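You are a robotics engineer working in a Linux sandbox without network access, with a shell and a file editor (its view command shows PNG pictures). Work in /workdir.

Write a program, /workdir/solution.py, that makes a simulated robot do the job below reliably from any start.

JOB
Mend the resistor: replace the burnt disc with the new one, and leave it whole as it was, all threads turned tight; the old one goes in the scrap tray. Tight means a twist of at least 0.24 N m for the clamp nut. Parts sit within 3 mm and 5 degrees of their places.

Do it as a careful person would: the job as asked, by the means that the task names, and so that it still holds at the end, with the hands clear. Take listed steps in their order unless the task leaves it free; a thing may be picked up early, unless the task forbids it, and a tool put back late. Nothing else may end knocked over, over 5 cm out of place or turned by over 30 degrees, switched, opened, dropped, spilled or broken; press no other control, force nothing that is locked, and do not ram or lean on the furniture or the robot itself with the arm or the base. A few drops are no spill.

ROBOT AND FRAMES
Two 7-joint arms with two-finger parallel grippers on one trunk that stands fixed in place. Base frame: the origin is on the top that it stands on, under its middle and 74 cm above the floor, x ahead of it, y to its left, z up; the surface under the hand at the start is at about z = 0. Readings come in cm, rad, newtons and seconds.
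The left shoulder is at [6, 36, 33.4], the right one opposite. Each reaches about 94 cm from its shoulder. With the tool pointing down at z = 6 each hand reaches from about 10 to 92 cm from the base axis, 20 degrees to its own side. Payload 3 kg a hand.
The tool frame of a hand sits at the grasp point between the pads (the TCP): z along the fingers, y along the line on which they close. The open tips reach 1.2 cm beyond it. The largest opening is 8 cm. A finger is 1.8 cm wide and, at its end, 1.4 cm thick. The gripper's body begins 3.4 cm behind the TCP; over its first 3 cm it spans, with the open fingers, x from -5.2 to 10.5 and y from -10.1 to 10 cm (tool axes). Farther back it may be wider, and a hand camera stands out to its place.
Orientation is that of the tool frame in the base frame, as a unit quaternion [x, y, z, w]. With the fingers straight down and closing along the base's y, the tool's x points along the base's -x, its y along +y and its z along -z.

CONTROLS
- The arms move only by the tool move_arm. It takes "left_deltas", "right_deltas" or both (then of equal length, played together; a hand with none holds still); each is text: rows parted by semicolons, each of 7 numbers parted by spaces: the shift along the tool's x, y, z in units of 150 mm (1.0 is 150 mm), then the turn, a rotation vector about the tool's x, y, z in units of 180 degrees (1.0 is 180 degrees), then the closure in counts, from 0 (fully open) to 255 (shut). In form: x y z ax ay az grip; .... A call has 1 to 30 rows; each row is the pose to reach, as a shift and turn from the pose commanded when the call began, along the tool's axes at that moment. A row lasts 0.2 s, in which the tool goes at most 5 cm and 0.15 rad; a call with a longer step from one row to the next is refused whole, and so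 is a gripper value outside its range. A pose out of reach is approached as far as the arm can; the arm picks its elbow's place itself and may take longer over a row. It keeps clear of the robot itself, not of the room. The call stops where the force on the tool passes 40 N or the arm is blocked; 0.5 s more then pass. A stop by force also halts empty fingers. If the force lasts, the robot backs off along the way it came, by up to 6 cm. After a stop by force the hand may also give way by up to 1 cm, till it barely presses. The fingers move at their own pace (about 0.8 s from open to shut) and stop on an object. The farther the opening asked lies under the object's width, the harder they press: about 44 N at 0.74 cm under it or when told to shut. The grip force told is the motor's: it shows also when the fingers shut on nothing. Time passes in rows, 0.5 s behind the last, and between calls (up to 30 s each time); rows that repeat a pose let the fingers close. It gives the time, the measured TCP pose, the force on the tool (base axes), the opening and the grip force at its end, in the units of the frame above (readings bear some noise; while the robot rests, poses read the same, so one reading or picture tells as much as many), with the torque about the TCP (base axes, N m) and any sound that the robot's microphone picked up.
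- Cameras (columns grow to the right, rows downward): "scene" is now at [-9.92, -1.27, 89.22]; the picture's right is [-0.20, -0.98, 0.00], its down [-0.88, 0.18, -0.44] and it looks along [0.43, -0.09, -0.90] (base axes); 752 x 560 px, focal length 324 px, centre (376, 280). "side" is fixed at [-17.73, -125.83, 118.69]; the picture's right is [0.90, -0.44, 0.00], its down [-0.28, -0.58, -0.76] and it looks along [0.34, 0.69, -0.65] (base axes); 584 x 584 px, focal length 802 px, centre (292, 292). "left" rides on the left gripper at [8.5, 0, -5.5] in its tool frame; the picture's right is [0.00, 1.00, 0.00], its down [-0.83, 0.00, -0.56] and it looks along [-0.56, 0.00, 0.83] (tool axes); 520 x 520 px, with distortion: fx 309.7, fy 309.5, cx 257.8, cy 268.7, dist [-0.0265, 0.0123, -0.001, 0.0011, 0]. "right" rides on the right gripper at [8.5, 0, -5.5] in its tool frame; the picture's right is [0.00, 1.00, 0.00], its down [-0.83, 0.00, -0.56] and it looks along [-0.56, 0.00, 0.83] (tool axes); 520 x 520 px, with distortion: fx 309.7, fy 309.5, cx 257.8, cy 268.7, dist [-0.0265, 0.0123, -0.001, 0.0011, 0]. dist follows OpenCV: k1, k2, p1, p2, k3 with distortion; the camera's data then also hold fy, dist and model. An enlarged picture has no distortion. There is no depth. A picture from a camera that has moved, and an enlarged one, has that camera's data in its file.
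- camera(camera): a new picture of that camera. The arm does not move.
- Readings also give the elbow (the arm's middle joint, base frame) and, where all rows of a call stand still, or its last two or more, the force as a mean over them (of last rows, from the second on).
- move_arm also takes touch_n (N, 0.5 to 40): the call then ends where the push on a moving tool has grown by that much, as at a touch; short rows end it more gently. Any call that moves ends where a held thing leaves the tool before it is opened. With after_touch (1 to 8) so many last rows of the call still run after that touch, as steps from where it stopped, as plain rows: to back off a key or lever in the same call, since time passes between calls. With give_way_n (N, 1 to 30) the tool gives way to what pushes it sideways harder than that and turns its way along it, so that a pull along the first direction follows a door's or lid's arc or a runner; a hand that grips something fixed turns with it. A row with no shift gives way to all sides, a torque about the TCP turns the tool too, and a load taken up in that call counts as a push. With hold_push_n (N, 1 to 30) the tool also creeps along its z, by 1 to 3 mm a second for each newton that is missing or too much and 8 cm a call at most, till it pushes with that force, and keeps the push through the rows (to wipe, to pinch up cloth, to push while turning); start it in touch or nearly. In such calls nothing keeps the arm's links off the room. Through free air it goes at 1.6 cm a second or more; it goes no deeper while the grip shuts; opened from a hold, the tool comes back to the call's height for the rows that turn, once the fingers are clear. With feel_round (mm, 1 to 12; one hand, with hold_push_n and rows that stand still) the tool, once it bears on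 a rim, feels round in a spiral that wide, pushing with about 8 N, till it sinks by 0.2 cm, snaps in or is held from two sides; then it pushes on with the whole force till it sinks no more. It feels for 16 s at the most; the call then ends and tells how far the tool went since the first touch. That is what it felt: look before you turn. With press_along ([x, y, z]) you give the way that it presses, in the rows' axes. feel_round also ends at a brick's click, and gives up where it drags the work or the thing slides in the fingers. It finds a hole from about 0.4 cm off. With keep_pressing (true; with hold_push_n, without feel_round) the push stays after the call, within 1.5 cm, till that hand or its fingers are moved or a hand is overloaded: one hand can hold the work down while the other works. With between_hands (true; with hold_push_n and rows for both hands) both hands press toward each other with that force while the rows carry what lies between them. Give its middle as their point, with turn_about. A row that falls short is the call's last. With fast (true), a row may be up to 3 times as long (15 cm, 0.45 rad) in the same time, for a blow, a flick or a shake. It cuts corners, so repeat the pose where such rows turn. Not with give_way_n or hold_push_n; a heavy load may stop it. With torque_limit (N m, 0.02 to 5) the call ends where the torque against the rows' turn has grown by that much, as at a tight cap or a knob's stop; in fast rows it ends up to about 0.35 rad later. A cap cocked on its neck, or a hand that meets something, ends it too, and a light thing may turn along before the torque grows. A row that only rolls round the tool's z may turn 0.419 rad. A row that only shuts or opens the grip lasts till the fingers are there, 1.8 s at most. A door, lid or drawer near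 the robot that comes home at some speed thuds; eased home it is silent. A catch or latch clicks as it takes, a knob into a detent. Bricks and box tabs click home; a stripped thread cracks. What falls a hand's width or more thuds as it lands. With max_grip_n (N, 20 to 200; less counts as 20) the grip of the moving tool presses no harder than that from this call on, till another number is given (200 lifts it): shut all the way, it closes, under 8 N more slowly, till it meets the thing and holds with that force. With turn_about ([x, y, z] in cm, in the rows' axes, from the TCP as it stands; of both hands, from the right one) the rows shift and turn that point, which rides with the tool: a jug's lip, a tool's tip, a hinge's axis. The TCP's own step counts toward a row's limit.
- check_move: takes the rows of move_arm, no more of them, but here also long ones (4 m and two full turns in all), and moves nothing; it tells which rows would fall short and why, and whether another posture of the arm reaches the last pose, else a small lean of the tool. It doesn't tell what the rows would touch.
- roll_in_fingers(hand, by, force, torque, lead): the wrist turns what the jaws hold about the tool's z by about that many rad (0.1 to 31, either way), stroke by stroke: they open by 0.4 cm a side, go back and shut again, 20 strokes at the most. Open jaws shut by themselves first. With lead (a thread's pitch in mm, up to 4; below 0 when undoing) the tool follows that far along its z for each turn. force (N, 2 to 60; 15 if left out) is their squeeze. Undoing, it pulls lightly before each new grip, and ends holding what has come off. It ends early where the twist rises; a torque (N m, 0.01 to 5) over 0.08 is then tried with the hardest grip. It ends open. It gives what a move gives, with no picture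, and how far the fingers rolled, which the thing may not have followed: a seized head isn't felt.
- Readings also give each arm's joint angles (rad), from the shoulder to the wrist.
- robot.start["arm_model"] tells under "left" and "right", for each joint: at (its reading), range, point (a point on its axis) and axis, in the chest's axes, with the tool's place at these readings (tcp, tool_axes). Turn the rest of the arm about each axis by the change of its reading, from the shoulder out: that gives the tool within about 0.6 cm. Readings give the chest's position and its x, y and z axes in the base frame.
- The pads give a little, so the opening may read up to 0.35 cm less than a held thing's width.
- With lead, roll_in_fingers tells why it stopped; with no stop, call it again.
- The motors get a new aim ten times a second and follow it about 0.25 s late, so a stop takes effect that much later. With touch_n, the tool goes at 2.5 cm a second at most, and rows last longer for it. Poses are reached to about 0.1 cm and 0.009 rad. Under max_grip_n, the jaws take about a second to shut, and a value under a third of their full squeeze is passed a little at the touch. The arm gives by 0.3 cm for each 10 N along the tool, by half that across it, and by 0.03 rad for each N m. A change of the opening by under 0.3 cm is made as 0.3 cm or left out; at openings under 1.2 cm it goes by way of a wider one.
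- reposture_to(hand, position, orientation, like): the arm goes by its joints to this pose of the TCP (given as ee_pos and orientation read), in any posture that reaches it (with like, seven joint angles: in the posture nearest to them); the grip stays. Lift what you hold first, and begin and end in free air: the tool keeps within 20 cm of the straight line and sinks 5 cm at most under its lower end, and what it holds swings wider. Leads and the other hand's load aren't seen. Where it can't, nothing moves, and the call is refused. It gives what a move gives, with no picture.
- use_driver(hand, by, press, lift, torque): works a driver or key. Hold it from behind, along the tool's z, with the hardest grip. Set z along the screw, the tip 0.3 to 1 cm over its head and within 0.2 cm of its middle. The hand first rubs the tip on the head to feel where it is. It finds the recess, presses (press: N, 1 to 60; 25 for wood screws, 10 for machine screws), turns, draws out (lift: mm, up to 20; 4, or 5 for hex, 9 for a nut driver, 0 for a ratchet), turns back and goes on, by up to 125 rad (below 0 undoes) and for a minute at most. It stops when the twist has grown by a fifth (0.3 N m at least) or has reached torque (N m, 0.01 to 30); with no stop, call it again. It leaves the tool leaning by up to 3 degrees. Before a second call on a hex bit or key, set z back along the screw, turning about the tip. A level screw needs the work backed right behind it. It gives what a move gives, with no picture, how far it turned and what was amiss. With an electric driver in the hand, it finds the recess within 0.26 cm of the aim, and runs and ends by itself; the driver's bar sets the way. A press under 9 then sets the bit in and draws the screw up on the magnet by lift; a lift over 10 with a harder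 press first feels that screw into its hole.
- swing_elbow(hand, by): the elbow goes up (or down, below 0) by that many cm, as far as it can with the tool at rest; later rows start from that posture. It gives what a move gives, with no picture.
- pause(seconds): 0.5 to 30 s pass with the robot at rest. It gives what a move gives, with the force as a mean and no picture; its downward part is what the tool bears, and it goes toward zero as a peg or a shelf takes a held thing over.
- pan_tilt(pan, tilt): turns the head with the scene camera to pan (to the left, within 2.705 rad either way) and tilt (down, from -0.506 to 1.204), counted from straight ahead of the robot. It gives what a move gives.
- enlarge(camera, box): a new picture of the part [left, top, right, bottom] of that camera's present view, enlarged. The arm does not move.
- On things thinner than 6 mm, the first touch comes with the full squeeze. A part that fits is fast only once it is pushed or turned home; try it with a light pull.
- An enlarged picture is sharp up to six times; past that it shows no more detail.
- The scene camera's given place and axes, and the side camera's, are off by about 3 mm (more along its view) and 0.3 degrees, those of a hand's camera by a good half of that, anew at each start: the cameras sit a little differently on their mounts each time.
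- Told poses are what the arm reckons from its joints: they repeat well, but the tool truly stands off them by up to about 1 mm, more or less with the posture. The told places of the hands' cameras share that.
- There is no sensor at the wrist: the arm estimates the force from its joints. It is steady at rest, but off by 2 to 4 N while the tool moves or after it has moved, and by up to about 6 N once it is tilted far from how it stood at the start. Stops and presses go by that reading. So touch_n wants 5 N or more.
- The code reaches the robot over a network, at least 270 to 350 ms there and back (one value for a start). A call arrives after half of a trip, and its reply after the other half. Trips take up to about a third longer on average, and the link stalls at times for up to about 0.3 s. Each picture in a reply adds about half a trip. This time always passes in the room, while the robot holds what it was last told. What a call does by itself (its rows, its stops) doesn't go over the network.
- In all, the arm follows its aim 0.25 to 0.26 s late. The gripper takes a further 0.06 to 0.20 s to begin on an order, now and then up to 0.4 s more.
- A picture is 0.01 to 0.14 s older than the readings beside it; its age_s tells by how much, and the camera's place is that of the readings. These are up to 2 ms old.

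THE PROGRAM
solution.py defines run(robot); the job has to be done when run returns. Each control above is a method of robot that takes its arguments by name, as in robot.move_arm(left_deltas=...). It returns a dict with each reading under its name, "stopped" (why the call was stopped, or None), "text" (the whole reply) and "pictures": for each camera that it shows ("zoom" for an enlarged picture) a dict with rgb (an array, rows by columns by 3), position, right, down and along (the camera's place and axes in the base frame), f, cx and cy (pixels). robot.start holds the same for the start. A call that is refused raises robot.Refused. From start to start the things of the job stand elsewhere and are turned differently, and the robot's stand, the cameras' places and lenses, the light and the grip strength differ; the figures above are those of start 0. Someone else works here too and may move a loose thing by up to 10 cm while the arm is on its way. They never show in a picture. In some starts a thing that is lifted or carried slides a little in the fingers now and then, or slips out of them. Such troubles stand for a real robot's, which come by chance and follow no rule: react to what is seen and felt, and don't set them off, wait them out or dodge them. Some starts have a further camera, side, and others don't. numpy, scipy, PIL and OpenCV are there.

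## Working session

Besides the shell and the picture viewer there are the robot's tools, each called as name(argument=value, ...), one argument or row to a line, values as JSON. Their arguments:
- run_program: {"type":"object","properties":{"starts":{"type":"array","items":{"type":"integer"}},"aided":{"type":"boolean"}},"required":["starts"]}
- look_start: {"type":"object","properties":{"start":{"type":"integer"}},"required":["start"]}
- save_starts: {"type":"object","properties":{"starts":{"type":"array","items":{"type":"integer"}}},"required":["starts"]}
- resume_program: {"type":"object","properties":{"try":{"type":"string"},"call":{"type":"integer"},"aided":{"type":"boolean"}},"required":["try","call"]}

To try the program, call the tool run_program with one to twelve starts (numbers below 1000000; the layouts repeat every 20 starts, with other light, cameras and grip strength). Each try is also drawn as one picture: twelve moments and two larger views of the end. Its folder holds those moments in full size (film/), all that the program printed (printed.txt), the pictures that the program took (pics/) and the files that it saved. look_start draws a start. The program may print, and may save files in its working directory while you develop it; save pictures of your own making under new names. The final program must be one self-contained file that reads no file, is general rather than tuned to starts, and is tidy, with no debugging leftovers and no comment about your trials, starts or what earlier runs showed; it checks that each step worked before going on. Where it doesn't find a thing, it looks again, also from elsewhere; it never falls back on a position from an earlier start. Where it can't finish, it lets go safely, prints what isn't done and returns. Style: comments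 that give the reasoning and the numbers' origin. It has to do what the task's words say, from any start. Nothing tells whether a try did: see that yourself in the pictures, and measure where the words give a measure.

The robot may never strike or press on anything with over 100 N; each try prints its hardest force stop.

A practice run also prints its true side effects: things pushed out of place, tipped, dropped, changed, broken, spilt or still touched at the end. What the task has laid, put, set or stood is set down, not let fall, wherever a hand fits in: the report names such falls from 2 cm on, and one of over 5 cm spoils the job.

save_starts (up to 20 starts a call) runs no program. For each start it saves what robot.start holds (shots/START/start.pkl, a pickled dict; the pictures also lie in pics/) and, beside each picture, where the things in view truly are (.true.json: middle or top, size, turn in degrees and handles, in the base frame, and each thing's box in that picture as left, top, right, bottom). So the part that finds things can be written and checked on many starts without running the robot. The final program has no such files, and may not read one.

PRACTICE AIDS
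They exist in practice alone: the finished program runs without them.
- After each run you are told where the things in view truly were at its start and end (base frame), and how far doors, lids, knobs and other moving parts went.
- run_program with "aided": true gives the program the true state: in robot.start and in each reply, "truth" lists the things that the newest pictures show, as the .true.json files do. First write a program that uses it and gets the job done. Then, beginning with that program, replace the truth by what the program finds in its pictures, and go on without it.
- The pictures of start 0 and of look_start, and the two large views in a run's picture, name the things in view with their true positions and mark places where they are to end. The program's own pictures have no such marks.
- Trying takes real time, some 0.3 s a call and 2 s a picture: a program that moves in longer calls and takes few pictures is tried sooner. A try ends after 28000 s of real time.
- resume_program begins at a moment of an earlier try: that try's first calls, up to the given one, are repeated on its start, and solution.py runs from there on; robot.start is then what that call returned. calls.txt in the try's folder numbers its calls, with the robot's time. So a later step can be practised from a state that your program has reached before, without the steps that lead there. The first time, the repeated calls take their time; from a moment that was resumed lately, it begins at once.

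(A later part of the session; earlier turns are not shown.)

```bash
cd /workdir && cat src/b_vision.py; cat src/z_dev.py; cat src/t_check.py; cat tr.sh
```

```text
# ----------------------------------------------------------------------------------------------
# Seeing
# ----------------------------------------------------------------------------------------------

GOOD_FIT = 0.7     # true fits have an edge on 0.9 of their outline, false ones on under 0.6


class View:
    """An enlarged picture (these have no distortion) with its camera."""

    def __init__(self, picture, shift=0.0, gain=1.0):
        # The mat tells the light's strength and tint; where little of it shows, the given gain holds.
        rgb = np.asarray(picture["rgb"], float)
        greenish = (rgb[..., 1] > 1.15 * rgb[..., 0]) & (rgb[..., 1] > 1.05 * rgb[..., 2])
        self.gain = MAT_COLOUR / np.median(rgb[greenish], axis=0) if greenish.mean() > 0.15 else gain
        self.rgb = (rgb * self.gain).astype(np.float32)
        self.eye = np.asarray(picture["position"], float) + shift
        self.axes = np.array([picture["right"], picture["down"], picture["along"]], float)
        self.f = picture["f"]
        self.centre = np.array([picture["cx"], picture["cy"]]) - 0.5
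        self.size = np.array(self.rgb.shape[1::-1])
        self._blurred = {}

    def pixels(self, points):
        local = (points - self.eye) @ self.axes.T
        return self.centre + self.f * local[..., :2] / np.maximum(local[..., 2:], 0.1)

    def scale(self, point):
        """Pixels per cm at this point."""
        return self.f / max((point - self.eye) @ self.axes[2], 1.0)

    def shows(self, pixels):
        return np.all((pixels >= 2) & (pixels <= self.size - 3), axis=-1)

    def box_round(self, point, radius):
        """The part of this picture to enlarge; beyond six times there is no more detail."""
        half = self.size * np.clip(radius * self.scale(point) / self.size[1], 1 / 12, 1 / 2)
        middle = np.clip(self.pixels(point), half, self.size - half)
        return np.rint(np.r_[middle - half, middle + half]).astype(int).tolist()

    def read(self, image, pixels):
        column, row = np.moveaxis(np.clip(np.rint(pixels), 0, self.size - 1).astype(int), -1, 0)
        return image[row, column]

    def share_of(self, colour, points):
        return has_colour(self.read(self.rgb, self.pixels(points)), colour).mean()

    def tones(self, blur):
        """The blurred logarithm of the colours: its steps are the same in dim and bright light."""
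        blur = round(max(blur, 1.0) * 2) / 2
        if blur not in self._blurred:
            self._blurred[blur] = cv2.GaussianBlur(np.log(self.rgb + 15), (0, 0), blur)
        return self._blurred[blur], blur


def has_colour(rgb, name):
    """Colour classes by channel ratios, which shadows leave nearly unchanged."""
    r, g, b = np.moveaxis(np.asarray(rgb, float) + 4, -1, 0)
    top, low = np.maximum(np.maximum(r, g), b), np.minimum(np.minimum(r, g), b)
    mat = (g > 1.22 * r) & (g > 1.02 * b)
    return {"mat": mat,
            "red": r > 2.0 * g,
            "brass": (r > 1.6 * b) & (g > 1.35 * b) & (r < 2.0 * g) & ~mat,
            "grey": (top < 1.45 * low) & (top > 75) & ~mat,
            "white": (top < 1.4 * low) & (low > 120),
            "dark": (top < 92) & ~mat}[name]


def frame_about(axis):
    """A rotation matrix whose third column is this axis."""
    first = unit(np.cross(np.eye(3)[np.argmin(np.abs(axis))], axis))
    return np.stack([first, np.cross(axis, first), axis], axis=1)


def in_sight(points, eye, drums):
    """Which points no drum hides from the eye; all in the drums' own frame."""
    ray = eye - points
    rise = np.where(np.abs(ray[:, 2]) < 1e-6, 1e-6, ray[:, 2])
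    nearest = -np.sum(points[:, :2] * ray[:, :2], 1) / (np.sum(ray[:, :2] ** 2, 1) + 1e-9)
    seen = np.ones(len(points), bool)
    for radius, low, high in drums:
        # The drum is shrunk by 0.2 mm, so that it does not hide the points on its own skin.
        ends = np.sort([(low + 0.02 - points[:, 2]) / rise, (high - 0.02 - points[:, 2]) / rise], 0)
        first, last = np.maximum(ends[0], 0), np.minimum(ends[1], 1)
        closest = points[:, :2] + np.clip(nearest, first, last)[:, None] * ray[:, :2]
        seen &= (first >= last) | (np.hypot(*closest.T) > radius - 0.02)
    return seen


def outline(shape, base, axis, eye, spacing=0.15):
    """Points and tangents along those edges of a round body that the eye can see."""
    drums, rings = shape
    frame = frame_about(axis)
    eye = (eye - base) @ frame
    points, tangents = [], []
    for radius, z in rings:
        a = np.linspace(0, 2 * np.pi, int(2 * np.pi * max(radius, 0.9) / spacing), endpoint=False)
        points.append(np.stack([radius * np.cos(a), radius * np.sin(a), np.full_like(a, z)], 1))
        tangents.append(np.stack([-np.sin(a), np.cos(a), np.zeros_like(a)], 1))
    away, bearing = np.hypot(eye[0], eye[1]), np.arctan2(eye[1], eye[0])
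    steepness = away / np.linalg.norm(eye - UP * rings[-1][1])
    for radius, low, high in drums:
        if away > radius + 1 and radius > 1:
            z = np.arange(low + 0.2, high - 0.15, spacing / steepness)
            for a in bearing + np.array([-1, 1]) * np.arccos(radius / away):
                points.append(np.outer(z, UP) + radius * np.array([np.cos(a), np.sin(a), 0]))
                tangents.append(np.tile(UP, (len(z), 1)))
    points, tangents = np.vstack(points), np.vstack(tangents)
    seen = in_sight(points, eye, drums)
    return base + points[seen] @ frame.T, tangents[seen] @ frame.T


def across_edge(view, points, tangents):
    along = unit(view.pixels(points + 0.01 * tangents) - view.pixels(points) + 1e-9)
    return np.stack([-along[:, 1], along[:, 0]], axis=1)


def edge_scores(view, shape, base, axis, offsets, step):
    """For each offset of the body, how well the picture's edges run along its outline (0 to 1)."""
    points, tangents = outline(shape, base, axis, view.eye, spacing=0.3)
    tones, blur = view.tones(0.6 * step * view.scale(points.mean(0)))
    pixels = view.pixels(points + offsets[:, None])

    def step_along(direction):
        ahead, behind = (view.read(tones, pixels + s * blur * direction) for s in (1, -1))
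        return np.linalg.norm(ahead - behind, axis=-1)

    # Busy print has steps in all directions; a true edge has none along itself.
    normal = across_edge(view, points, tangents)
    contrast = np.maximum(step_along(normal) - step_along(normal[:, ::-1] * [1, -1]), 0)
    shown = view.shows(pixels)
    return np.sum(shown * contrast / (contrast + 0.15), 1) / np.maximum(shown.sum(1), len(points) / 2)


def nearest_edges(view, pixels, normal, window):
    """How many pixels along each normal the likeliest edge lies, and whether there is one."""
    tones, blur = view.tones(window / 6)
    ticks = np.arange(-int(window) - 2, int(window) + 3)
    line = (pixels[:, None] + ticks[:, None] * normal[:, None]).astype(np.float32)
    profile = cv2.remap(tones, line, None, cv2.INTER_LINEAR, borderMode=cv2.BORDER_REPLICATE)
    slope = np.linalg.norm(np.gradient(profile, axis=1), axis=-1) * (blur + 1)
    before, here, after = slope[:, :-2], slope[:, 1:-1], slope[:, 2:]
    merit = (here >= before) * (here > after) * (here > 0.04) * here / (here + 0.1)
    merit = merit * np.exp(-(ticks[1:-1] / window) ** 2)
    pick = np.arange(len(pixels)), merit.argmax(1)
    bend = before[pick] - 2 * here[pick] + after[pick] - 1e-9
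    return ticks[1:-1][pick[1]] + 0.5 * (before[pick] - after[pick]) / bend, merit[pick] > 0


@dataclass
class Fit:
    base: np.ndarray      # middle of the underside
    axis: np.ndarray
    share: float          # of the outline that has an edge on it


def refine(view, shape, base, axis, height_doubt, hinge=None):
    """Draw the outline onto the picture's edges: robust least squares in a narrowing window.

    The body may shift freely in the level plane, by about height_doubt upward, and, where a hinge
    direction is given, tip about that.
    """
    start, tipped, top = base, 0.0, shape[1][-1][1]
    for window_cm in (0.25, 0.18, 0.12, 0.09, 0.06, 0.05, 0.04):
        points, tangents = outline(shape, base, axis, view.eye)
        shown = view.shows(view.pixels(points))
        if shown.sum() < 40:
            return Fit(base, axis, 0.0)
        points, tangents = points[shown], tangents[shown]
        pivot, pixels = base + top * axis, view.pixels(points)
        scale = view.scale(pivot)
        window = max(window_cm * scale, 2.0)
        normal = across_edge(view, points, tangents)
        miss, found = nearest_edges(view, pixels, normal, window)
        motions = [*np.eye(3), np.zeros(3) if hinge is None else np.cross(hinge, points - pivot)]
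        rates = np.stack([np.sum((view.pixels(points + 0.01 * m) - pixels) * normal, 1) / 0.01
                          for m in motions], axis=1)
        # Neighbouring edge points err together, so each counts as if it were 1 mm uncertain.
        prior = (0.1 * scale / np.array([5.0, 5.0, height_doubt, 0.15])) ** 2
        so_far, change = np.r_[base - start, tipped], np.zeros(4)
        for _ in range(4):
            weight = found / (1 + (3 * (miss - rates @ change) / window) ** 2) ** 2
            change = np.linalg.solve((rates.T * weight) @ rates + np.diag(prior),
                                     (rates.T * weight) @ miss - prior * so_far)
        if hinge is not None:
            axis, tipped = Rotation.from_rotvec(hinge * change[3]).apply(axis), tipped + change[3]
        base = pivot + change[:3] - top * axis
    on_edge = found & (np.abs(miss - rates @ change) < max(0.04 * scale, 1.0))
    return Fit(base, axis, on_edge.mean())


def fit_near(view, shape, base, reach, height_doubt=0.1, axis=UP):
    """The best fits of a body within reach of this place, the likeliest first."""
    step = 0.3
    tiles = grid(max(reach - 2, 0), 5.0)      # the outline changes little within one tile
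    offsets = grid(min(reach, 2.4), step)
    peaks = []
    for tile in base + tiles:
        if view.shows(view.pixels(tile + axis * shape[1][-1][1])):
            scores = edge_scores(view, shape, tile, axis, offsets, step)
            for _ in range(2):
                best = offsets[scores.argmax()]
                peaks.append((scores.max(), tile + best))
                scores = scores * (np.linalg.norm(offsets - best, axis=1) > 1.5 * step)
    peaks.sort(key=lambda peak: -peak[0])
    fits = [refine(view, shape, place, axis, height_doubt) for _, place in peaks[:3 + int(reach / 2)]]
    if fits and height_doubt > 0.1:
        # Nearer or farther along the line of sight, the outline can catch on the wrong edges.
        best = max(fits, key=lambda fit: fit.share).base
        sight = unit(best + axis * shape[1][-1][1] - view.eye)
        fits += [refine(view, shape, best + sight * by, axis, height_doubt)
                 for by in (-0.6, -0.3, 0.3, 0.6)]
    return sorted(fits, key=lambda fit: -fit.share)


def face_of(kind, base):
    """Points on the upper face of a part."""
    return base + UP * kind.height + circle(0.7 * kind.radius)


def fits_of(view, kind, near, reach, height_doubt):
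    """Where parts of this kind lie within reach of this place, the likeliest first."""
    return [fit.base for fit in fit_near(view, kind.shape, near, reach, height_doubt)
            if fit.share > GOOD_FIT and view.share_of(kind.colour, face_of(kind, fit.base)) > 0.5]


def rectangle(depth, width, z):
    """Points round a level rectangle."""
    ticks = np.linspace(-0.5, 0.5, 6)
    border = [(a, b) for a in ticks for b in ticks if max(abs(a), abs(b)) == 0.5]
    return np.array([(a * depth, b * width, z) for a, b in border])


def box_marks(size, colour):
    """Its colour just inside a box's outline, and mat just outside."""
    depth, width, height = size
    inside = [rectangle(depth - inset, width - inset, height / 2) for inset in (1.4, 4.0)]
    return (np.vstack(inside), colour), (rectangle(depth + 2, width + 2, height / 2), "mat")


def leaflet_marks():
    """Paper on the leaning sheet, and mat before its foot and beside its lower half."""
    depth, width, height = LEAFLET

    def on_sheet(ups, acrosses):
        return [((u - 0.5) * depth, a * width, u * height) for u in ups for a in acrosses]

    across = np.linspace(-0.48, 0.48, 9)
    before = [(-depth / 2 - 1.0, a * width, 0) for a in across]
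    return ((np.array(on_sheet((0.03, 0.25, 0.5, 0.95), across)), "white"),
            (np.array(before + on_sheet((0.05, 0.15, 0.25, 0.35), (-0.525, 0.525))), "mat"))


def match_marks(view, marks, near, reach):
    """Where on the mat, and how turned, the marks best meet their colours; and how well (0 to 1)."""
    layers = [cv2.GaussianBlur(has_colour(view.rgb, name).astype(np.float32), (0, 0),
                               0.4 * view.scale(near)) for _, name in marks]
    yaw, turn = 0.0, 90.0
    for step, turn_step in ((1.5, 10.0), (0.5, 3.0), (0.2, 1.0)):
        places, yaws = near + grid(reach, step), yaw + np.arange(-turn, turn + 0.1, turn_step)
        places = places[on_mat(places)]
        scores = np.ones((len(yaws), len(places)))
        for score, angle in zip(scores, yaws):
            for (points, _), layer in zip(marks, layers):
                pixels = view.pixels(places[:, None] + points @ turned(angle).T)
                score *= np.mean(view.read(layer, pixels) * view.shows(pixels), axis=1)
        row, column = np.unravel_index(scores.argmax(), scores.shape)
        near, yaw, reach, turn = places[column], yaws[row], 1.5 * step, turn_step
    return near, yaw, scores.max()


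# ---- development logging (not in the final program) ----
import pickle, time, traceback, os
from PIL import Image
np.set_printoptions(precision=2, suppress=True, linewidth=200)
_LOG = []
_N = {"call": 0, "t": 0.0, "truth": None, "pic": 0}
def log(*a):
    with open("log.txt", "a") as f: print(*a, file=f)
class _Proxy:
    def __init__(s, robot): s._r = robot; s.start = robot.start; s.Refused = robot.Refused
    def __getattr__(s, name):
        fn = getattr(s._r, name)
        def call(**kw):
            r = fn(**kw); _N["call"] += 1
            if "t" in r: _N["t"] = r["t"]
            short = {k: (v if not k.endswith("deltas") else "%d rows" % (v.count(";") + 1)) for k, v in kw.items()}
            h = "left" if "left_deltas" in kw else "right"
            extra = [l for l in r["text"].split("\n") if not l.startswith(("left", "right", "chest", "head", "t:", "stopped"))]
            if h + "_ee_pos" in r:
                log("  #%d %.1f %s %s p%s F%s Tz %s w%s j%s %s %s" % (_N["call"], _N["t"], name, short, r[h + "_ee_pos"], r[h + "_force"], r[h + "_ft_torque"][2], r[h + "_gripper_width"], np.array(r[h + "_joint angles"]), r["stopped"] or "", extra or ""))
            else:
                log("  #%d %s %s %s" % (_N["call"], name, short, r["text"][:150] if name == "check_move" else ""))
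            if r.get("truth"):
                log("     truth", "; ".join("%s %s %s t%s" % (t["name"], t.get("centre"), t.get("yaw"), t.get("tilt")) for t in r["truth"] if "centre" in t and t["name"] != "leaflet"))
            if r.get("pictures", {}).get("zoom"):
                pickle.dump(dict(pic=r["pictures"]["zoom"], truth=r.get("truth")), open("p%03d.pkl" % _N["call"], "wb"))
            return r
        return call
def _trace(cls, names):
    for n in names:
        def wrap(fn, n=n):
            def inner(self, *a, **k):
                if n == "bring":
                    log("#%d t=%.0f" % (_N["call"], _N["t"]))
                log("%s(%s)" % (n, ", ".join(getattr(x, "name", None) or (str(x) if not callable(x) else "fn") for x in a)))
                out = fn(self, *a, **k)
                if n in ("calibrate",): log("   rod", self.rod.round(3).tolist(), "camera error", self.arm.camera_error.round(3).tolist())
                elif n == "measure_rod": log("   rod", self.rod.round(3).tolist())
                elif n == "survey": log("   ", self.foot, self.tray, self.dish, self.leaflet[0])
                elif n in ("locate", "search"): log("   ->", a[0].where, a[0].base)
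                elif n in ("fit_stack", "hover_over_top"): pass
                elif out is not None and not isinstance(out, View): log("   %s ->" % n, out)
                return out
            return inner
        if hasattr(cls, n): setattr(cls, n, wrap(getattr(cls, n)))
_trace(Job, "bring survey calibrate measure_rod locate search fell_on_rod shows_on_rod go_home free_the_hand pose_at_rod free_spot burnt_is_on_top close_on lift_off pick_up set_down park scrap measure_grip slide_on stroke mount holds_fast undo start_thread tighten".split())
AUDIT = True
_tighten = Job.tighten
def _audited(self):
    _tighten(self)
    if AUDIT and self.arm.reply.get("truth"):
        def yaws():
            T = self.arm.reply["truth"]
            return [[t["yaw"] for t in T if t["name"] == n and abs(t["centre"][2] - z) < 0.5][:1] for n, z in (("clamp nut", 16.5), ("blue disc", 6.1))]
        log("AUDIT begins")
        self.arm.move(self.pose_at_rod(self.nut, 15.6), touch_n=6)
        a = yaws(); self.grip_nut(); self.arm.roll(-22, step=0.05); b = yaws()
        print("audit (nut, foot) before", a, "after a free 22 degree turn", b)
        self.arm.open(4.7); self.arm.move(self.arm.pose.at_height(TRAVEL))
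Job.tighten = _audited
_refine = refine
def refine(view, shape, *a, **k):
    out = _refine(view, shape, *a, **k)
    if shape[1] is STUD_TIP or k.get("hinge") is not None: log("     refine", out.base.round(3).tolist(), out.axis.round(3).tolist(), round(out.share, 2))
    return out
_fit_near = fit_near
def fit_near(view, shape, *a, **k):
    out = _fit_near(view, shape, *a, **k)
    log("     fits", [(f.base.round(3).tolist(), round(f.share, 2)) for f in out[:2]])
    return out
_print = print
def print(*a, **k):
    if "file" in k: return _print(*a, **k)
    _print("#%d t=%.0f" % (_N["call"], _N["t"]), *a); log("PRINT", *a)
_run = run
def run(robot):
    try: _run(_Proxy(robot))
    except Exception: print(traceback.format_exc()[-1500:])
    print("end")

import time
def rows_text(arm, poses):
    point, axes = arm.point, arm.axes
    closure = round(255 * (1 - arm.opening / 8))
    rows = [((pose.point - point) @ axes, Rotation.from_matrix(axes.T @ pose.axes).as_rotvec()) for pose in poses]
    return "; ".join(" ".join(f"{n:.5f}" for n in (*np.divide(shift, 15), *np.divide(turn, np.pi))) + f" {closure}" for shift, turn in rows)
def run(robot):
    arm, idle = Arm(robot, "right"), Arm(robot, "left")
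    idle.travel(Pose(HOME, 0.0))
    S = np.array([31, -0.5, 0.])
    arm.travel(Pose(S + UP * 22.5, -6, 37))
    def check(name, poses):
        t = time.time()
        try:
            r = robot.check_move(right_deltas=rows_text(arm, poses))
            print(name, "%.2fs" % (time.time() - t), {k: v for k, v in r.items() if k not in ("text", "pictures", "truth")}, r["text"])
        except robot.Refused as e:
            print(name, "refused", e)
    here = arm.pose
    g = Pose(np.array([12.96, 14.51, 1.65]), 39, 37)
    check("bad spot", [g.at_height(22.5), g, g.at_height(22.5), here])
    check("bad spot, stand off", [g.at(g.point + stand_off(g)).at_height(22.5), g.at(g.point + stand_off(g) + 7 * UP), g, g.at_height(22.5), here])
    g = Pose(np.array([40, 14.51, 1.65]), 39, 37)
    check("good spot", [g.at_height(22.5), g, g.at_height(22.5), here])
    g = Pose(np.array([40, 14.51, 1.65]), 200, 37)
    check("far turn", [here.toward(g.at_height(22.5), .5), g.at_height(22.5), g, g.at_height(22.5), here.toward(g.at_height(22.5), .5), here])
    g = Pose(np.array([40, 14.51, 1.65]), 300, 37)
    check("too far turn", [here.toward(g.at_height(22.5), .5), g.at_height(22.5), g])
    g = Pose(np.array([140, 14.51, 1.65]), 0, 0)
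    check("too far", [g.at_height(22.5), g])
    for yaw in range(-60, 200, 30):
        g = Pose(np.array([28, -29.5, 2.6]), yaw, 30)
        check("tray %d" % yaw, [here.toward(g.at_height(22.5), .5), g.at_height(22.5), g, g.at_height(22.5)])
    print(robot.pause(seconds=0.5)["t"])
#!/bin/bash
# usage: tr.sh run fromcall tocall regex-of-things
awk "/#$2 /,/#$3 /" runs/$1*/log.txt | sed -E "s/'right_deltas': //; s/move_arm //; s/ the force on the tool changed.*/ TOUCH/; s/array//g; s/np.float64//g; s/ j\[[^]]*\]/${J:+&}/" | awk -v pat="$4" '/^     truth/{n=split(substr($0,11),a,";"); s=""; for(i=1;i<=n;i++) if (pat!="" && a[i] ~ pat) s=s ";" a[i]; if (s!="" && s!=last) print "        T" s; last=s; next} {print}' | cut -c1-${W:-210}
```

```bash
cd /workdir && ls runs | tail -20; cat runs/022_start11/printed.txt | head -40; grep -n "" runs/022_start11/calls.txt | tail -30 | cut -c1-200
```

```text
018_start0
018_start1
018_start2
018_start3
018_start4
018_start5
018_start6
018_start7
019_start4
020_start1
020_start2
020_start4
020_start7
021_start7
022_start10
022_start11
022_start12
022_start13
022_start8
022_start9
#131 t=244 Setback: the hand cannot get at the tray.
#188 t=270 Setback: the hand cannot get at the new disc.
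#193 t=295 Setback: the arm fell short of a pose.
#198 t=300 Setback: the arm fell short of a pose.
#203 t=306 Setback: the arm fell short of a pose.
#208 t=311 Setback: the arm fell short of a pose.
#213 t=317 Setback: the arm fell short of a pose.
#218 t=323 Setback: the arm fell short of a pose.
#223 t=328 Setback: the arm fell short of a pose.
#226 t=331 Stopped: a step failed 8 times. Not done: the upper fin is not on the rod; the top disc is not on the rod; the pressure plate is not on the rod; the clamp nut is not on the rod; the new disc is not on the rod.
#226 t=331 end
197:197 297.5 s enlarge
198:198 300.1 s move_arm
199:199 301.2 s move_arm
200:200 301.5 s check_move
201:201 302.7 s move_arm
202:202 303.2 s enlarge
203:203 305.7 s move_arm
204:204 306.8 s move_arm
205:205 307.1 s check_move
206:206 308.2 s move_arm
207:207 308.6 s enlarge
208:208 311.2 s move_arm
209:209 312.3 s move_arm
210:210 312.6 s check_move
211:211 313.7 s move_arm
212:212 314.2 s enlarge
213:213 316.7 s move_arm
214:214 317.9 s move_arm
215:215 318.4 s check_move
216:216 319.5 s move_arm
217:217 319.9 s enlarge
218:218 322.6 s move_arm
219:219 323.7 s move_arm
220:220 324.1 s check_move
221:221 325.2 s move_arm
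222:222 325.6 s enlarge
223:223 328.2 s move_arm
224:224 329.3 s move_arm
225:225 329.7 s check_move
226:226 330.8 s move_arm
```

```bash
cd /workdir && J=1 W=260 ./tr.sh 022_start11 108 200 "" | grep -v fits | head -150
```

```text
  #108 220.2 {'6 rows', 'touch_n': 6.0} p[37.04, 18.56, 1.65] F[-1.1, -0.4, -0.2] Tz -0.15 w5.33 j[0.58 0.8  0.42 1.93 0.86 0.43 1.04] stopped in row 5 (right hand): TOUCH
  #109 221.5 {'1 rows'} p[37.04, 18.56, 1.64] F[-1.2, -0.3, -0.3] Tz -0.16 w6.8 j[0.58 0.8  0.42 1.93 0.86 0.43 1.04]  
  #110 222.7 {'2 rows'} p[36.93, 18.44, 8.61] F[0.0, -0.2, -1.3] Tz -0.28 w6.8 j[0.58 0.62 0.42 2.   0.85 0.52 1.13]  
locate(upper fin)
  #111 enlarge {'camera': 'right', 'box': [166, 254, 354, 442]} 
   -> mat [37.08 18.53  0.  ]
burnt_is_on_top()
pose_at_rod(middle disc, 8.600000000000001)
  #112 check_move {'15 rows'} every row is in reach
   pose_at_rod -> Pose(point=([30.97, -5.48, 10.5 ]), yaw=(-25.287289996635558), lean=37.0)
  #113 227.0 {'11 rows'} p[30.91, -5.5, 22.55] F[-0.7, 0.8, 1.1] Tz -0.21 w5.8 j[ 0.35 -0.13  0.3   2.52  0.66  1.18  0.69]  
measure_rod()
  #114 enlarge {'camera': 'right', 'box': [187, 265, 328, 405]} 
     refine [30.969, -5.488, -0.0] [0.0, 0.0, 1.0] 0.92
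   rod [30.969, -5.488, 0.0]
   burnt_is_on_top -> True
#114 t=227
bring(burnt disc, tray)
lift_off(burnt disc)
pose_at_rod(burnt disc, 8.600000000000001)
  #115 check_move {'15 rows'} every row is in reach
   pose_at_rod -> Pose(point=([30.97, -5.49, 10.5 ]), yaw=(-25.295269869883697), lean=37.0)
  #116 229.8 {'3 rows'} p[31.03, -5.48, 22.41] F[-1.4, 0.7, 0.9] Tz -0.21 w5.8 j[ 0.35 -0.12  0.3   2.51  0.65  1.18  0.69]  
measure_rod()
  #117 enlarge {'camera': 'right', 'box': [186, 263, 328, 405]} 
     refine [30.954, -5.483, -0.0] [0.0, 0.0, 1.0] 1.0
   rod [30.954, -5.483, 0.0]
close_on(burnt disc, Pose(point=([30.95, -5.48, 10.5 ]), yaw=(-25.295269869883697), lean=37.0))
  #118 231.7 {'1 rows'} p[30.9, -5.45, 22.4] F[-1.3, 0.7, 0.8] Tz -0.21 w5.8 j[ 0.35 -0.12  0.31  2.52  0.66  1.18  0.69]  
  #119 237.3 {'3 rows', 'touch_n': 6.0} p[30.97, -5.52, 10.54] F[-2.1, 0.4, 0.2] Tz -0.19 w5.8 j[0.36 0.19 0.32 2.53 0.7  0.87 0.56]  
  #120 239.1 {'1 rows'} p[30.98, -5.53, 10.54] F[-2.3, 0.4, 0.1] Tz -0.18 w4.36 j[0.36 0.19 0.32 2.53 0.7  0.87 0.56]  
  #121 243.6 {'2 rows', 'touch_n': 8.0} p[30.93, -5.54, 19.5] F[0.0, 0.9, -1.1] Tz -0.3 w4.36 j[ 0.35 -0.06  0.31  2.53  0.67  1.1   0.66]  
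scrap(burnt disc)
  #122 check_move {'15 rows'} right hand would fall short: row 9, 10, 11, 12, 13, 14, 15 (row 9: the arm would meet the robot's body; short by 2.7 cm and 0.314 rad; another posture
  #123 check_move {'15 rows'} right hand would fall short: row 8, 9, 10, 11, 12, 13, 14, 15 (row 8: the arm would meet the robot's body; short by 1.5 cm and 0.192 rad; another post
  #124 check_move {'15 rows'} right hand would fall short: row 8, 9, 10, 11, 12, 13, 14, 15 (row 8: the arm would meet the robot's body; short by 3.3 cm and 0.401 rad; another post
  #125 check_move {'15 rows'} right hand would fall short: row 7, 8, 9, 10, 11, 12, 13, 14, 15 (row 7: the arm would meet the robot's body; short by 1.3 cm and 0.157 rad; another p
  #126 check_move {'15 rows'} right hand would fall short: row 7, 8, 9, 10, 11, 12, 13, 14, 15 (row 7: the arm would meet the robot's body; short by 2.6 cm and 0.332 rad; another p
  #127 check_move {'15 rows'} right hand would fall short: row 7, 8, 9, 10, 11, 12, 13, 14, 15 (row 7: the arm would meet the robot's body; short by 3.9 cm and 0.506 rad; another p
  #128 check_move {'15 rows'} right hand would fall short: row 6, 7, 8, 9, 10, 11, 12, 13, 14, 15 (row 6: the arm would meet the robot's body; short by 0.7 cm and 0.105 rad; no cle
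  #129 check_move {'15 rows'} right hand would fall short: row 9, 10, 11, 12, 13, 14, 15 (row 9: the arm would meet the robot's body; short by 0.5 cm and 0.07 rad; another posture 
  #130 check_move {'15 rows'} right hand would fall short: row 15 (row 15: the arm would meet the robot's body; short by 12.2 cm and 0.0 rad; another posture of the arm reaches the
  #131 check_move {'15 rows'} right hand would fall short: row 6, 7, 8, 9, 10, 11, 12, 13, 14, 15 (row 6: the arm would meet the robot's body; short by 1.6 cm and 0.209 rad; anothe
PRINT Setback: the hand cannot get at the tray.
free_the_hand()
survey()
go_home()
  #132 check_move {'11 rows'} every row is in reach
  #133 251.8 {'14 rows'} p[35.85, -54.17, 43.85] F[-1.9, -1.0, -0.9] Tz -0.3 w4.36 j[-0.06 -0.28 -0.29  2.07 -0.28  1.96 -0.34]  
  #134 253.8 reposture_to {'hand': 'right', 'position': [36.0, -54.0, 44.0], 'like': [0.012, -0.342, 0.003, 2.292, -0.002, 1.192, 0.016], 'orientation': [0.0, 0.9483236552061992, 0.0, -0.31730465640509214]} p[36.01, -53.99, 44.02] F[-2.9, -0.1, -1.4] Tz -0.16 
  #135 enlarge {'camera': 'scene', 'box': [150, 114, 556, 417]} 
    Solid(centre=([32. , -5.5,  0. ]), yaw=(1.0), size=(10.0, 13.0, 1.0), radius=0.0, hollow=False) Solid(centre=([ 33.7, -33.5,   0. ]), yaw=(-91.0), size=(12.0, 13.0, 3.0), radius=0.0, hollow=True) Solid(centre=([20.7, 21. ,  0. ]), yaw=(-30.0), size=(12.0, 
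#135 t=254
bring(burnt disc, tray)
scrap(burnt disc)
  #136 check_move {'15 rows'} every row is in reach
  #137 260.7 {'18 rows'} p[30.41, -24.9, 14.62] F[-1.1, 0.5, -0.7] Tz -0.31 w4.36 j[ 0.17 -0.42  0.56  3.03 -0.44  0.69 -0.88]  
  #138 enlarge {'camera': 'right', 'box': [69, 0, 443, 374]} 
set_down(burnt disc, Pose(point=([ 33.2, -34.8,   2.6]), yaw=(109.72673117173154), lean=30.0))
  #139 263.5 {'4 rows'} p[33.1, -34.82, 6.07] F[-2.6, 0.0, -0.1] Tz -0.08 w4.36 j[ 0.56  0.04 -0.42  2.95 -1.48  0.5  -0.34]  
  #140 265.6 {'1 rows', 'touch_n': 6.0} p[33.22, -34.87, 3.41] F[-2.1, 0.3, -0.4] Tz -0.09 w4.36 j[ 0.56  0.18 -0.41  2.88 -1.59  0.44 -0.18]  
  #141 267.5 {'6 rows', 'touch_n': 6.0} p[33.27, -34.79, 2.57] F[-2.4, 1.0, 0.9] Tz -0.13 w4.36 j[ 0.55  0.23 -0.4   2.86 -1.64  0.43 -0.12] stopped in row 5 (right hand): TOUCH
  #142 268.8 {'1 rows'} p[33.27, -34.79, 2.57] F[-2.3, 0.6, 0.6] Tz -0.13 w5.83 j[ 0.55  0.23 -0.4   2.86 -1.64  0.43 -0.12]  
  #143 270.1 {'2 rows'} p[33.16, -34.77, 9.66] F[-2.2, -0.3, 0.8] Tz -0.17 w5.83 j[ 0.55 -0.17 -0.41  3.01 -1.33  0.6  -0.54]  
locate(burnt disc)
  #144 enlarge {'camera': 'right', 'box': [174, 246, 341, 413]} 
   -> tray [ 33.13 -34.75   0.4 ]
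#144 t=270
bring(new disc, rod)
pick_up(new disc, 37.0)
  #145 check_move {'15 rows'} right hand would fall short: row 1, 2, 3, 4, 5, 6, 8, 9, 10, 11, 12, 13, 14, 15 (row 1: the arm would meet the robot's body; short by 11.2 cm and 0.0 
  #146 check_move {'15 rows'} right hand would fall short: row 1, 2, 3, 4, 5, 6, 7, 8, 9, 10, 11, 12, 13, 14, 15 (row 1: the arm would meet the robot's body; short by 11.2 cm and 0
  #147 check_move {'15 rows'} right hand would fall short: row 1, 2, 3, 4, 5, 8, 9, 10, 11, 12, 13, 14, 15 (row 1: the arm would meet the robot's body; short by 11.2 cm and 0.0 rad
  #148 check_move {'15 rows'} right hand would fall short: row 1, 2, 3, 4, 5, 6, 7, 8, 9, 10, 11, 12, 13, 14, 15 (row 1: the arm would meet the robot's body; short by 11.2 cm and 0
  #149 check_move {'15 rows'} right hand would fall short: row 1, 2, 3, 4, 9, 10, 11, 12, 13, 14, 15 (row 1: the arm would meet the robot's body; short by 11.2 cm and 0.0 rad; no c
  #150 check_move {'15 rows'} right hand would fall short: row 1, 2, 3, 4, 5, 6, 7, 8, 9, 10, 11, 12, 13, 14, 15 (row 1: the arm would meet the robot's body; short by 11.2 cm and 0
  #151 check_move {'15 rows'} right hand would fall short: row 1, 2, 3, 10, 11, 12, 13, 14, 15 (row 1: the arm would meet the robot's body; short by 11.2 cm and 0.0 rad; another po
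  #152 check_move {'15 rows'} right hand would fall short: row 1, 2, 3, 4, 5, 6, 7, 8, 9, 10, 11, 12, 13, 14, 15 (row 1: the arm would meet the robot's body; short by 11.2 cm and 0
  #153 check_move {'15 rows'} right hand would fall short: row 1, 2, 3 (row 1: the arm would meet the robot's body; short by 11.2 cm and 0.0 rad; another posture of the arm reaches
  #154 check_move {'15 rows'} right hand would fall short: row 1, 2, 3, 4, 5, 6, 7, 8, 9, 10, 11, 12, 13, 14, 15 (row 1: the arm would meet the robot's body; short by 11.2 cm and 0
  #155 check_move {'15 rows'} right hand would fall short: row 1, 2, 3 (row 1: the arm would meet the robot's body; short by 11.2 cm and 0.0 rad; another posture of the arm reaches
  #156 check_move {'15 rows'} right hand would fall short: row 1, 2, 3, 4, 5, 6, 7, 8, 9, 10, 11, 12, 13, 14, 15 (row 1: the arm would meet the robot's body; short by 11.2 cm and 0
  #157 check_move {'15 rows'} right hand would fall short: row 1, 2, 3 (row 1: the arm would meet the robot's body; short by 11.2 cm and 0.0 rad; another posture of the arm reaches
  #158 check_move {'15 rows'} right hand would fall short: row 1, 2, 3, 4, 5, 6, 7, 8, 9, 10, 11, 12, 13, 14, 15 (row 1: the arm would meet the robot's body; short by 11.2 cm and 0
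  #159 check_move {'15 rows'} right hand would fall short: row 1, 2 (row 1: the arm would meet the robot's body; short by 11.2 cm and 0.0 rad; another posture of the arm reaches th
  #160 check_move {'15 rows'} right hand would fall short: row 1, 2, 3, 4, 5, 6, 7, 8, 9, 10, 11, 12, 13, 14, 15 (row 1: the arm would meet the robot's body; short by 11.2 cm and 0
  #161 check_move {'15 rows'} right hand would fall short: row 1, 2 (row 1: the arm would meet the robot's body; short by 11.2 cm and 0.0 rad; another posture of the arm reaches th
  #162 check_move {'15 rows'} right hand would fall short: row 1, 2, 3, 4, 5, 6, 7, 8, 9, 10, 11, 12, 13, 14, 15 (row 1: the arm would meet the robot's body; short by 11.2 cm and 0
  #163 check_move {'15 rows'} right hand would fall short: row 1, 2 (row 1: the arm would meet the robot's body; short by 11.2 cm and 0.0 rad; another posture of the arm reaches th
  #164 check_move {'15 rows'} right hand would fall short: row 1, 2 (row 1: the arm would meet the robot's body; short by 11.2 cm and 0.0 rad; another posture of the arm reaches th
  #165 check_move {'15 rows'} right hand would fall short: row 1, 2 (row 1: the arm would meet the robot's body; short by 11.2 cm and 0.0 rad; another posture of the arm reaches th
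  #166 check_move {'15 rows'} right hand would fall short: row 1, 2 (row 1: the arm would meet the robot's body; short by 11.2 cm and 0.0 rad; another posture of the arm reaches th
  #167 check_move {'15 rows'} right hand would fall short: row 1, 2, 3, 4, 5, 6, 7, 8 (row 1: the arm would meet the robot's body; short by 11.2 cm and 0.0 rad; another posture of 
  #168 check_move {'15 rows'} right hand would fall short: row 1, 2, 3, 4, 5, 6, 7, 8, 9 (row 1: the arm would meet the robot's body; short by 11.2 cm and 0.0 rad; another posture 
  #169 check_move {'15 rows'} right hand would fall short: row 1, 2, 3, 4, 5, 6, 7 (row 1: the arm would meet the robot's body; short by 11.2 cm and 0.0 rad; another posture of the
  #170 check_move {'15 rows'} right hand would fall short: row 1, 2, 3, 4, 5, 6, 7, 8, 9, 10 (row 1: the arm would meet the robot's body; short by 11.2 cm and 0.0 rad; another post
  #171 check_move {'15 rows'} right hand would fall short: row 1, 2, 3, 4, 5, 6, 15 (row 1: the arm would meet the robot's body; short by 11.2 cm and 0.0 rad; no clear posture reac
  #172 check_move {'15 rows'} right hand would fall short: row 1, 2, 3, 4, 5, 6, 7, 8, 9, 10 (row 1: the arm would meet the robot's body; short by 11.2 cm and 0.0 rad; another post
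  #173 check_move {'15 rows'} right hand would fall short: row 1, 2, 3, 4, 5, 9, 15 (row 1: the arm would meet the robot's body; short by 11.2 cm and 0.0 rad; no clear posture reac
  #174 check_move {'15 rows'} right hand would fall short: row 1, 2, 3, 4, 5, 6, 7, 8, 9, 10, 11 (row 1: the arm would meet the robot's body; short by 11.2 cm and 0.0 rad; another 
  #175 check_move {'15 rows'} right hand would fall short: row 1, 2, 3, 4, 9, 15 (row 1: the arm would meet the robot's body; short by 11.2 cm and 0.0 rad; no clear posture reaches
  #176 check_move {'15 rows'} right hand would fall short: row 1, 2, 3, 4, 5, 6, 7, 8, 9, 10, 11 (row 1: the arm would meet the robot's body; short by 11.2 cm and 0.0 rad; another 
  #177 check_move {'15 rows'} right hand would fall short: row 1, 2, 3, 4 (row 1: the arm would meet the robot's body; short by 11.2 cm and 0.0 rad; another posture of the arm reac
  #178 check_move {'15 rows'} right hand would fall short: row 1, 2, 3, 4, 5, 6, 7, 8, 9, 10, 11, 12 (row 1: the arm would meet the robot's body; short by 11.2 cm and 0.0 rad; anot
  #179 check_move {'15 rows'} right hand would fall short: row 1, 2, 3 (row 1: the arm would meet the robot's body; short by 11.2 cm and 0.0 rad; another posture of the arm reaches
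  #180 check_move {'15 rows'} right hand would fall short: row 1, 2, 3, 4, 5, 6, 7, 8, 9, 10, 11, 12, 13 (row 1: the arm would meet the robot's body; short by 11.2 cm and 0.0 rad; 
  #181 check_move {'15 rows'} right hand would fall short: row 1, 2, 3 (row 1: the arm would meet the robot's body; short by 11.2 cm and 0.0 rad; another posture of the arm reaches
  #182 check_move {'15 rows'} right hand would fall short: row 1, 2, 3, 4, 5, 6, 7, 8, 9, 10, 11, 12, 13, 15 (row 1: the arm would meet the robot's body; short by 11.2 cm and 0.0 r
  #183 check_move {'15 rows'} right hand would fall short: row 1, 2, 3, 15 (row 1: the arm would meet the robot's body; short by 11.2 cm and 0.0 rad; no clear posture reaches the l
  #184 check_move {'15 rows'} right hand would fall short: row 1, 2, 3, 4, 5, 6, 7, 8, 9, 10, 11, 12, 13, 14, 15 (row 1: the arm would meet the robot's body; short by 11.2 cm and 0
  #185 check_move {'15 rows'} right hand would fall short: row 1, 2, 3, 15 (row 1: the arm would meet the robot's body; short by 11.2 cm and 0.0 rad; no clear posture reaches the l
  #186 check_move {'15 rows'} right hand would fall short: row 1, 2, 3, 13, 14, 15 (row 1: the arm would meet the robot's body; short by 11.2 cm and 0.0 rad; no clear posture reach
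  #187 check_move {'15 rows'} right hand would fall short: row 1, 2, 10, 11, 12, 13, 14, 15 (row 1: the arm would meet the robot's body; short by 11.2 cm and 0.0 rad; another postu
  #188 check_move {'15 rows'} right hand would fall short: row 1, 2, 9, 10, 11, 12, 13, 14, 15 (row 1: the arm would meet the robot's body; short by 11.2 cm and 0.0 rad; another po
PRINT Setback: the hand cannot get at the new disc.
free_the_hand()
  #189 289.8 {'1 rows'} p[33.18, -34.77, 9.63] F[-2.1, -0.3, 0.6] Tz -0.15 w6.84 j[ 0.55 -0.17 -0.41  3.01 -1.33  0.6  -0.53]  
survey()
go_home()
  #190 check_move {'11 rows'} right hand would fall short: row 1, 2, 3, 4, 5, 6, 7, 8, 9, 10, 11 (row 1: the arm would meet the robot's body; short by 11.3 cm and 0.0 rad; another 
  #191 291.6 {'3 rows', 'touch_n': 6.0} p[33.11, -34.81, 11.03] F[-1.3, -0.3, 0.6] Tz -0.26 w6.84 j[ 0.67 -0.27 -0.53  3.03 -1.29  0.68 -0.59]  
  #192 enlarge {'camera': 'scene', 'box': [150, 114, 556, 417]} 
  #193 294.6 {'19 rows'} p[33.14, -34.81, 11.14] F[-1.1, -0.2, 0.5] Tz -0.24 w6.84 j[ 0.72 -0.28 -0.58  3.03 -1.3   0.7  -0.59]  
PRINT Setback: the arm fell short of a pose.
free_the_hand()
  #194 295.7 {'1 rows'} p[33.14, -34.81, 11.14] F[-1.1, -0.2, 0.4] Tz -0.24 w6.84 j[ 0.72 -0.28 -0.58  3.03 -1.3   0.7  -0.59]  
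survey()
go_home()
  #195 check_move {'11 rows'} right hand would fall short: row 1, 2, 3, 4, 5, 6, 7, 8, 9, 10, 11 (row 1: the arm would meet the robot's body; short by 11.4 cm and 0.0 rad; another 
  #196 297.1 {'3 rows', 'touch_n': 6.0} p[33.14, -34.81, 11.14] F[-1.1, -0.1, 0.4] Tz -0.24 w6.84 j[ 0.72 -0.28 -0.58  3.03 -1.3   0.7  -0.59]  
  #197 enlarge {'camera': 'scene', 'box': [150, 114, 556, 417]} 
  #198 300.1 {'19 rows'} p[33.15, -34.81, 11.14] F[-1.1, -0.1, 0.5] Tz -0.23 w6.84 j[ 0.72 -0.28 -0.58  3.03 -1.3   0.7  -0.59]  
PRINT Setback: the arm fell short of a pose.
free_the_hand()
  #199 301.2 {'1 rows'} p[33.15, -34.81, 11.14] F[-1.2, -0.1, 0.4] Tz -0.24 w6.84 j[ 0.72 -0.28 -0.58  3.03 -1.3   0.7  -0.59]  
survey()
go_home()
  #200 check_move {'11 rows'} right hand would fall short: row 1, 2, 3, 4, 5, 6, 7, 8, 9, 10, 11 (row 1: the arm would meet the robot's body; short by 11.4 cm and 0.0 rad; another 
```

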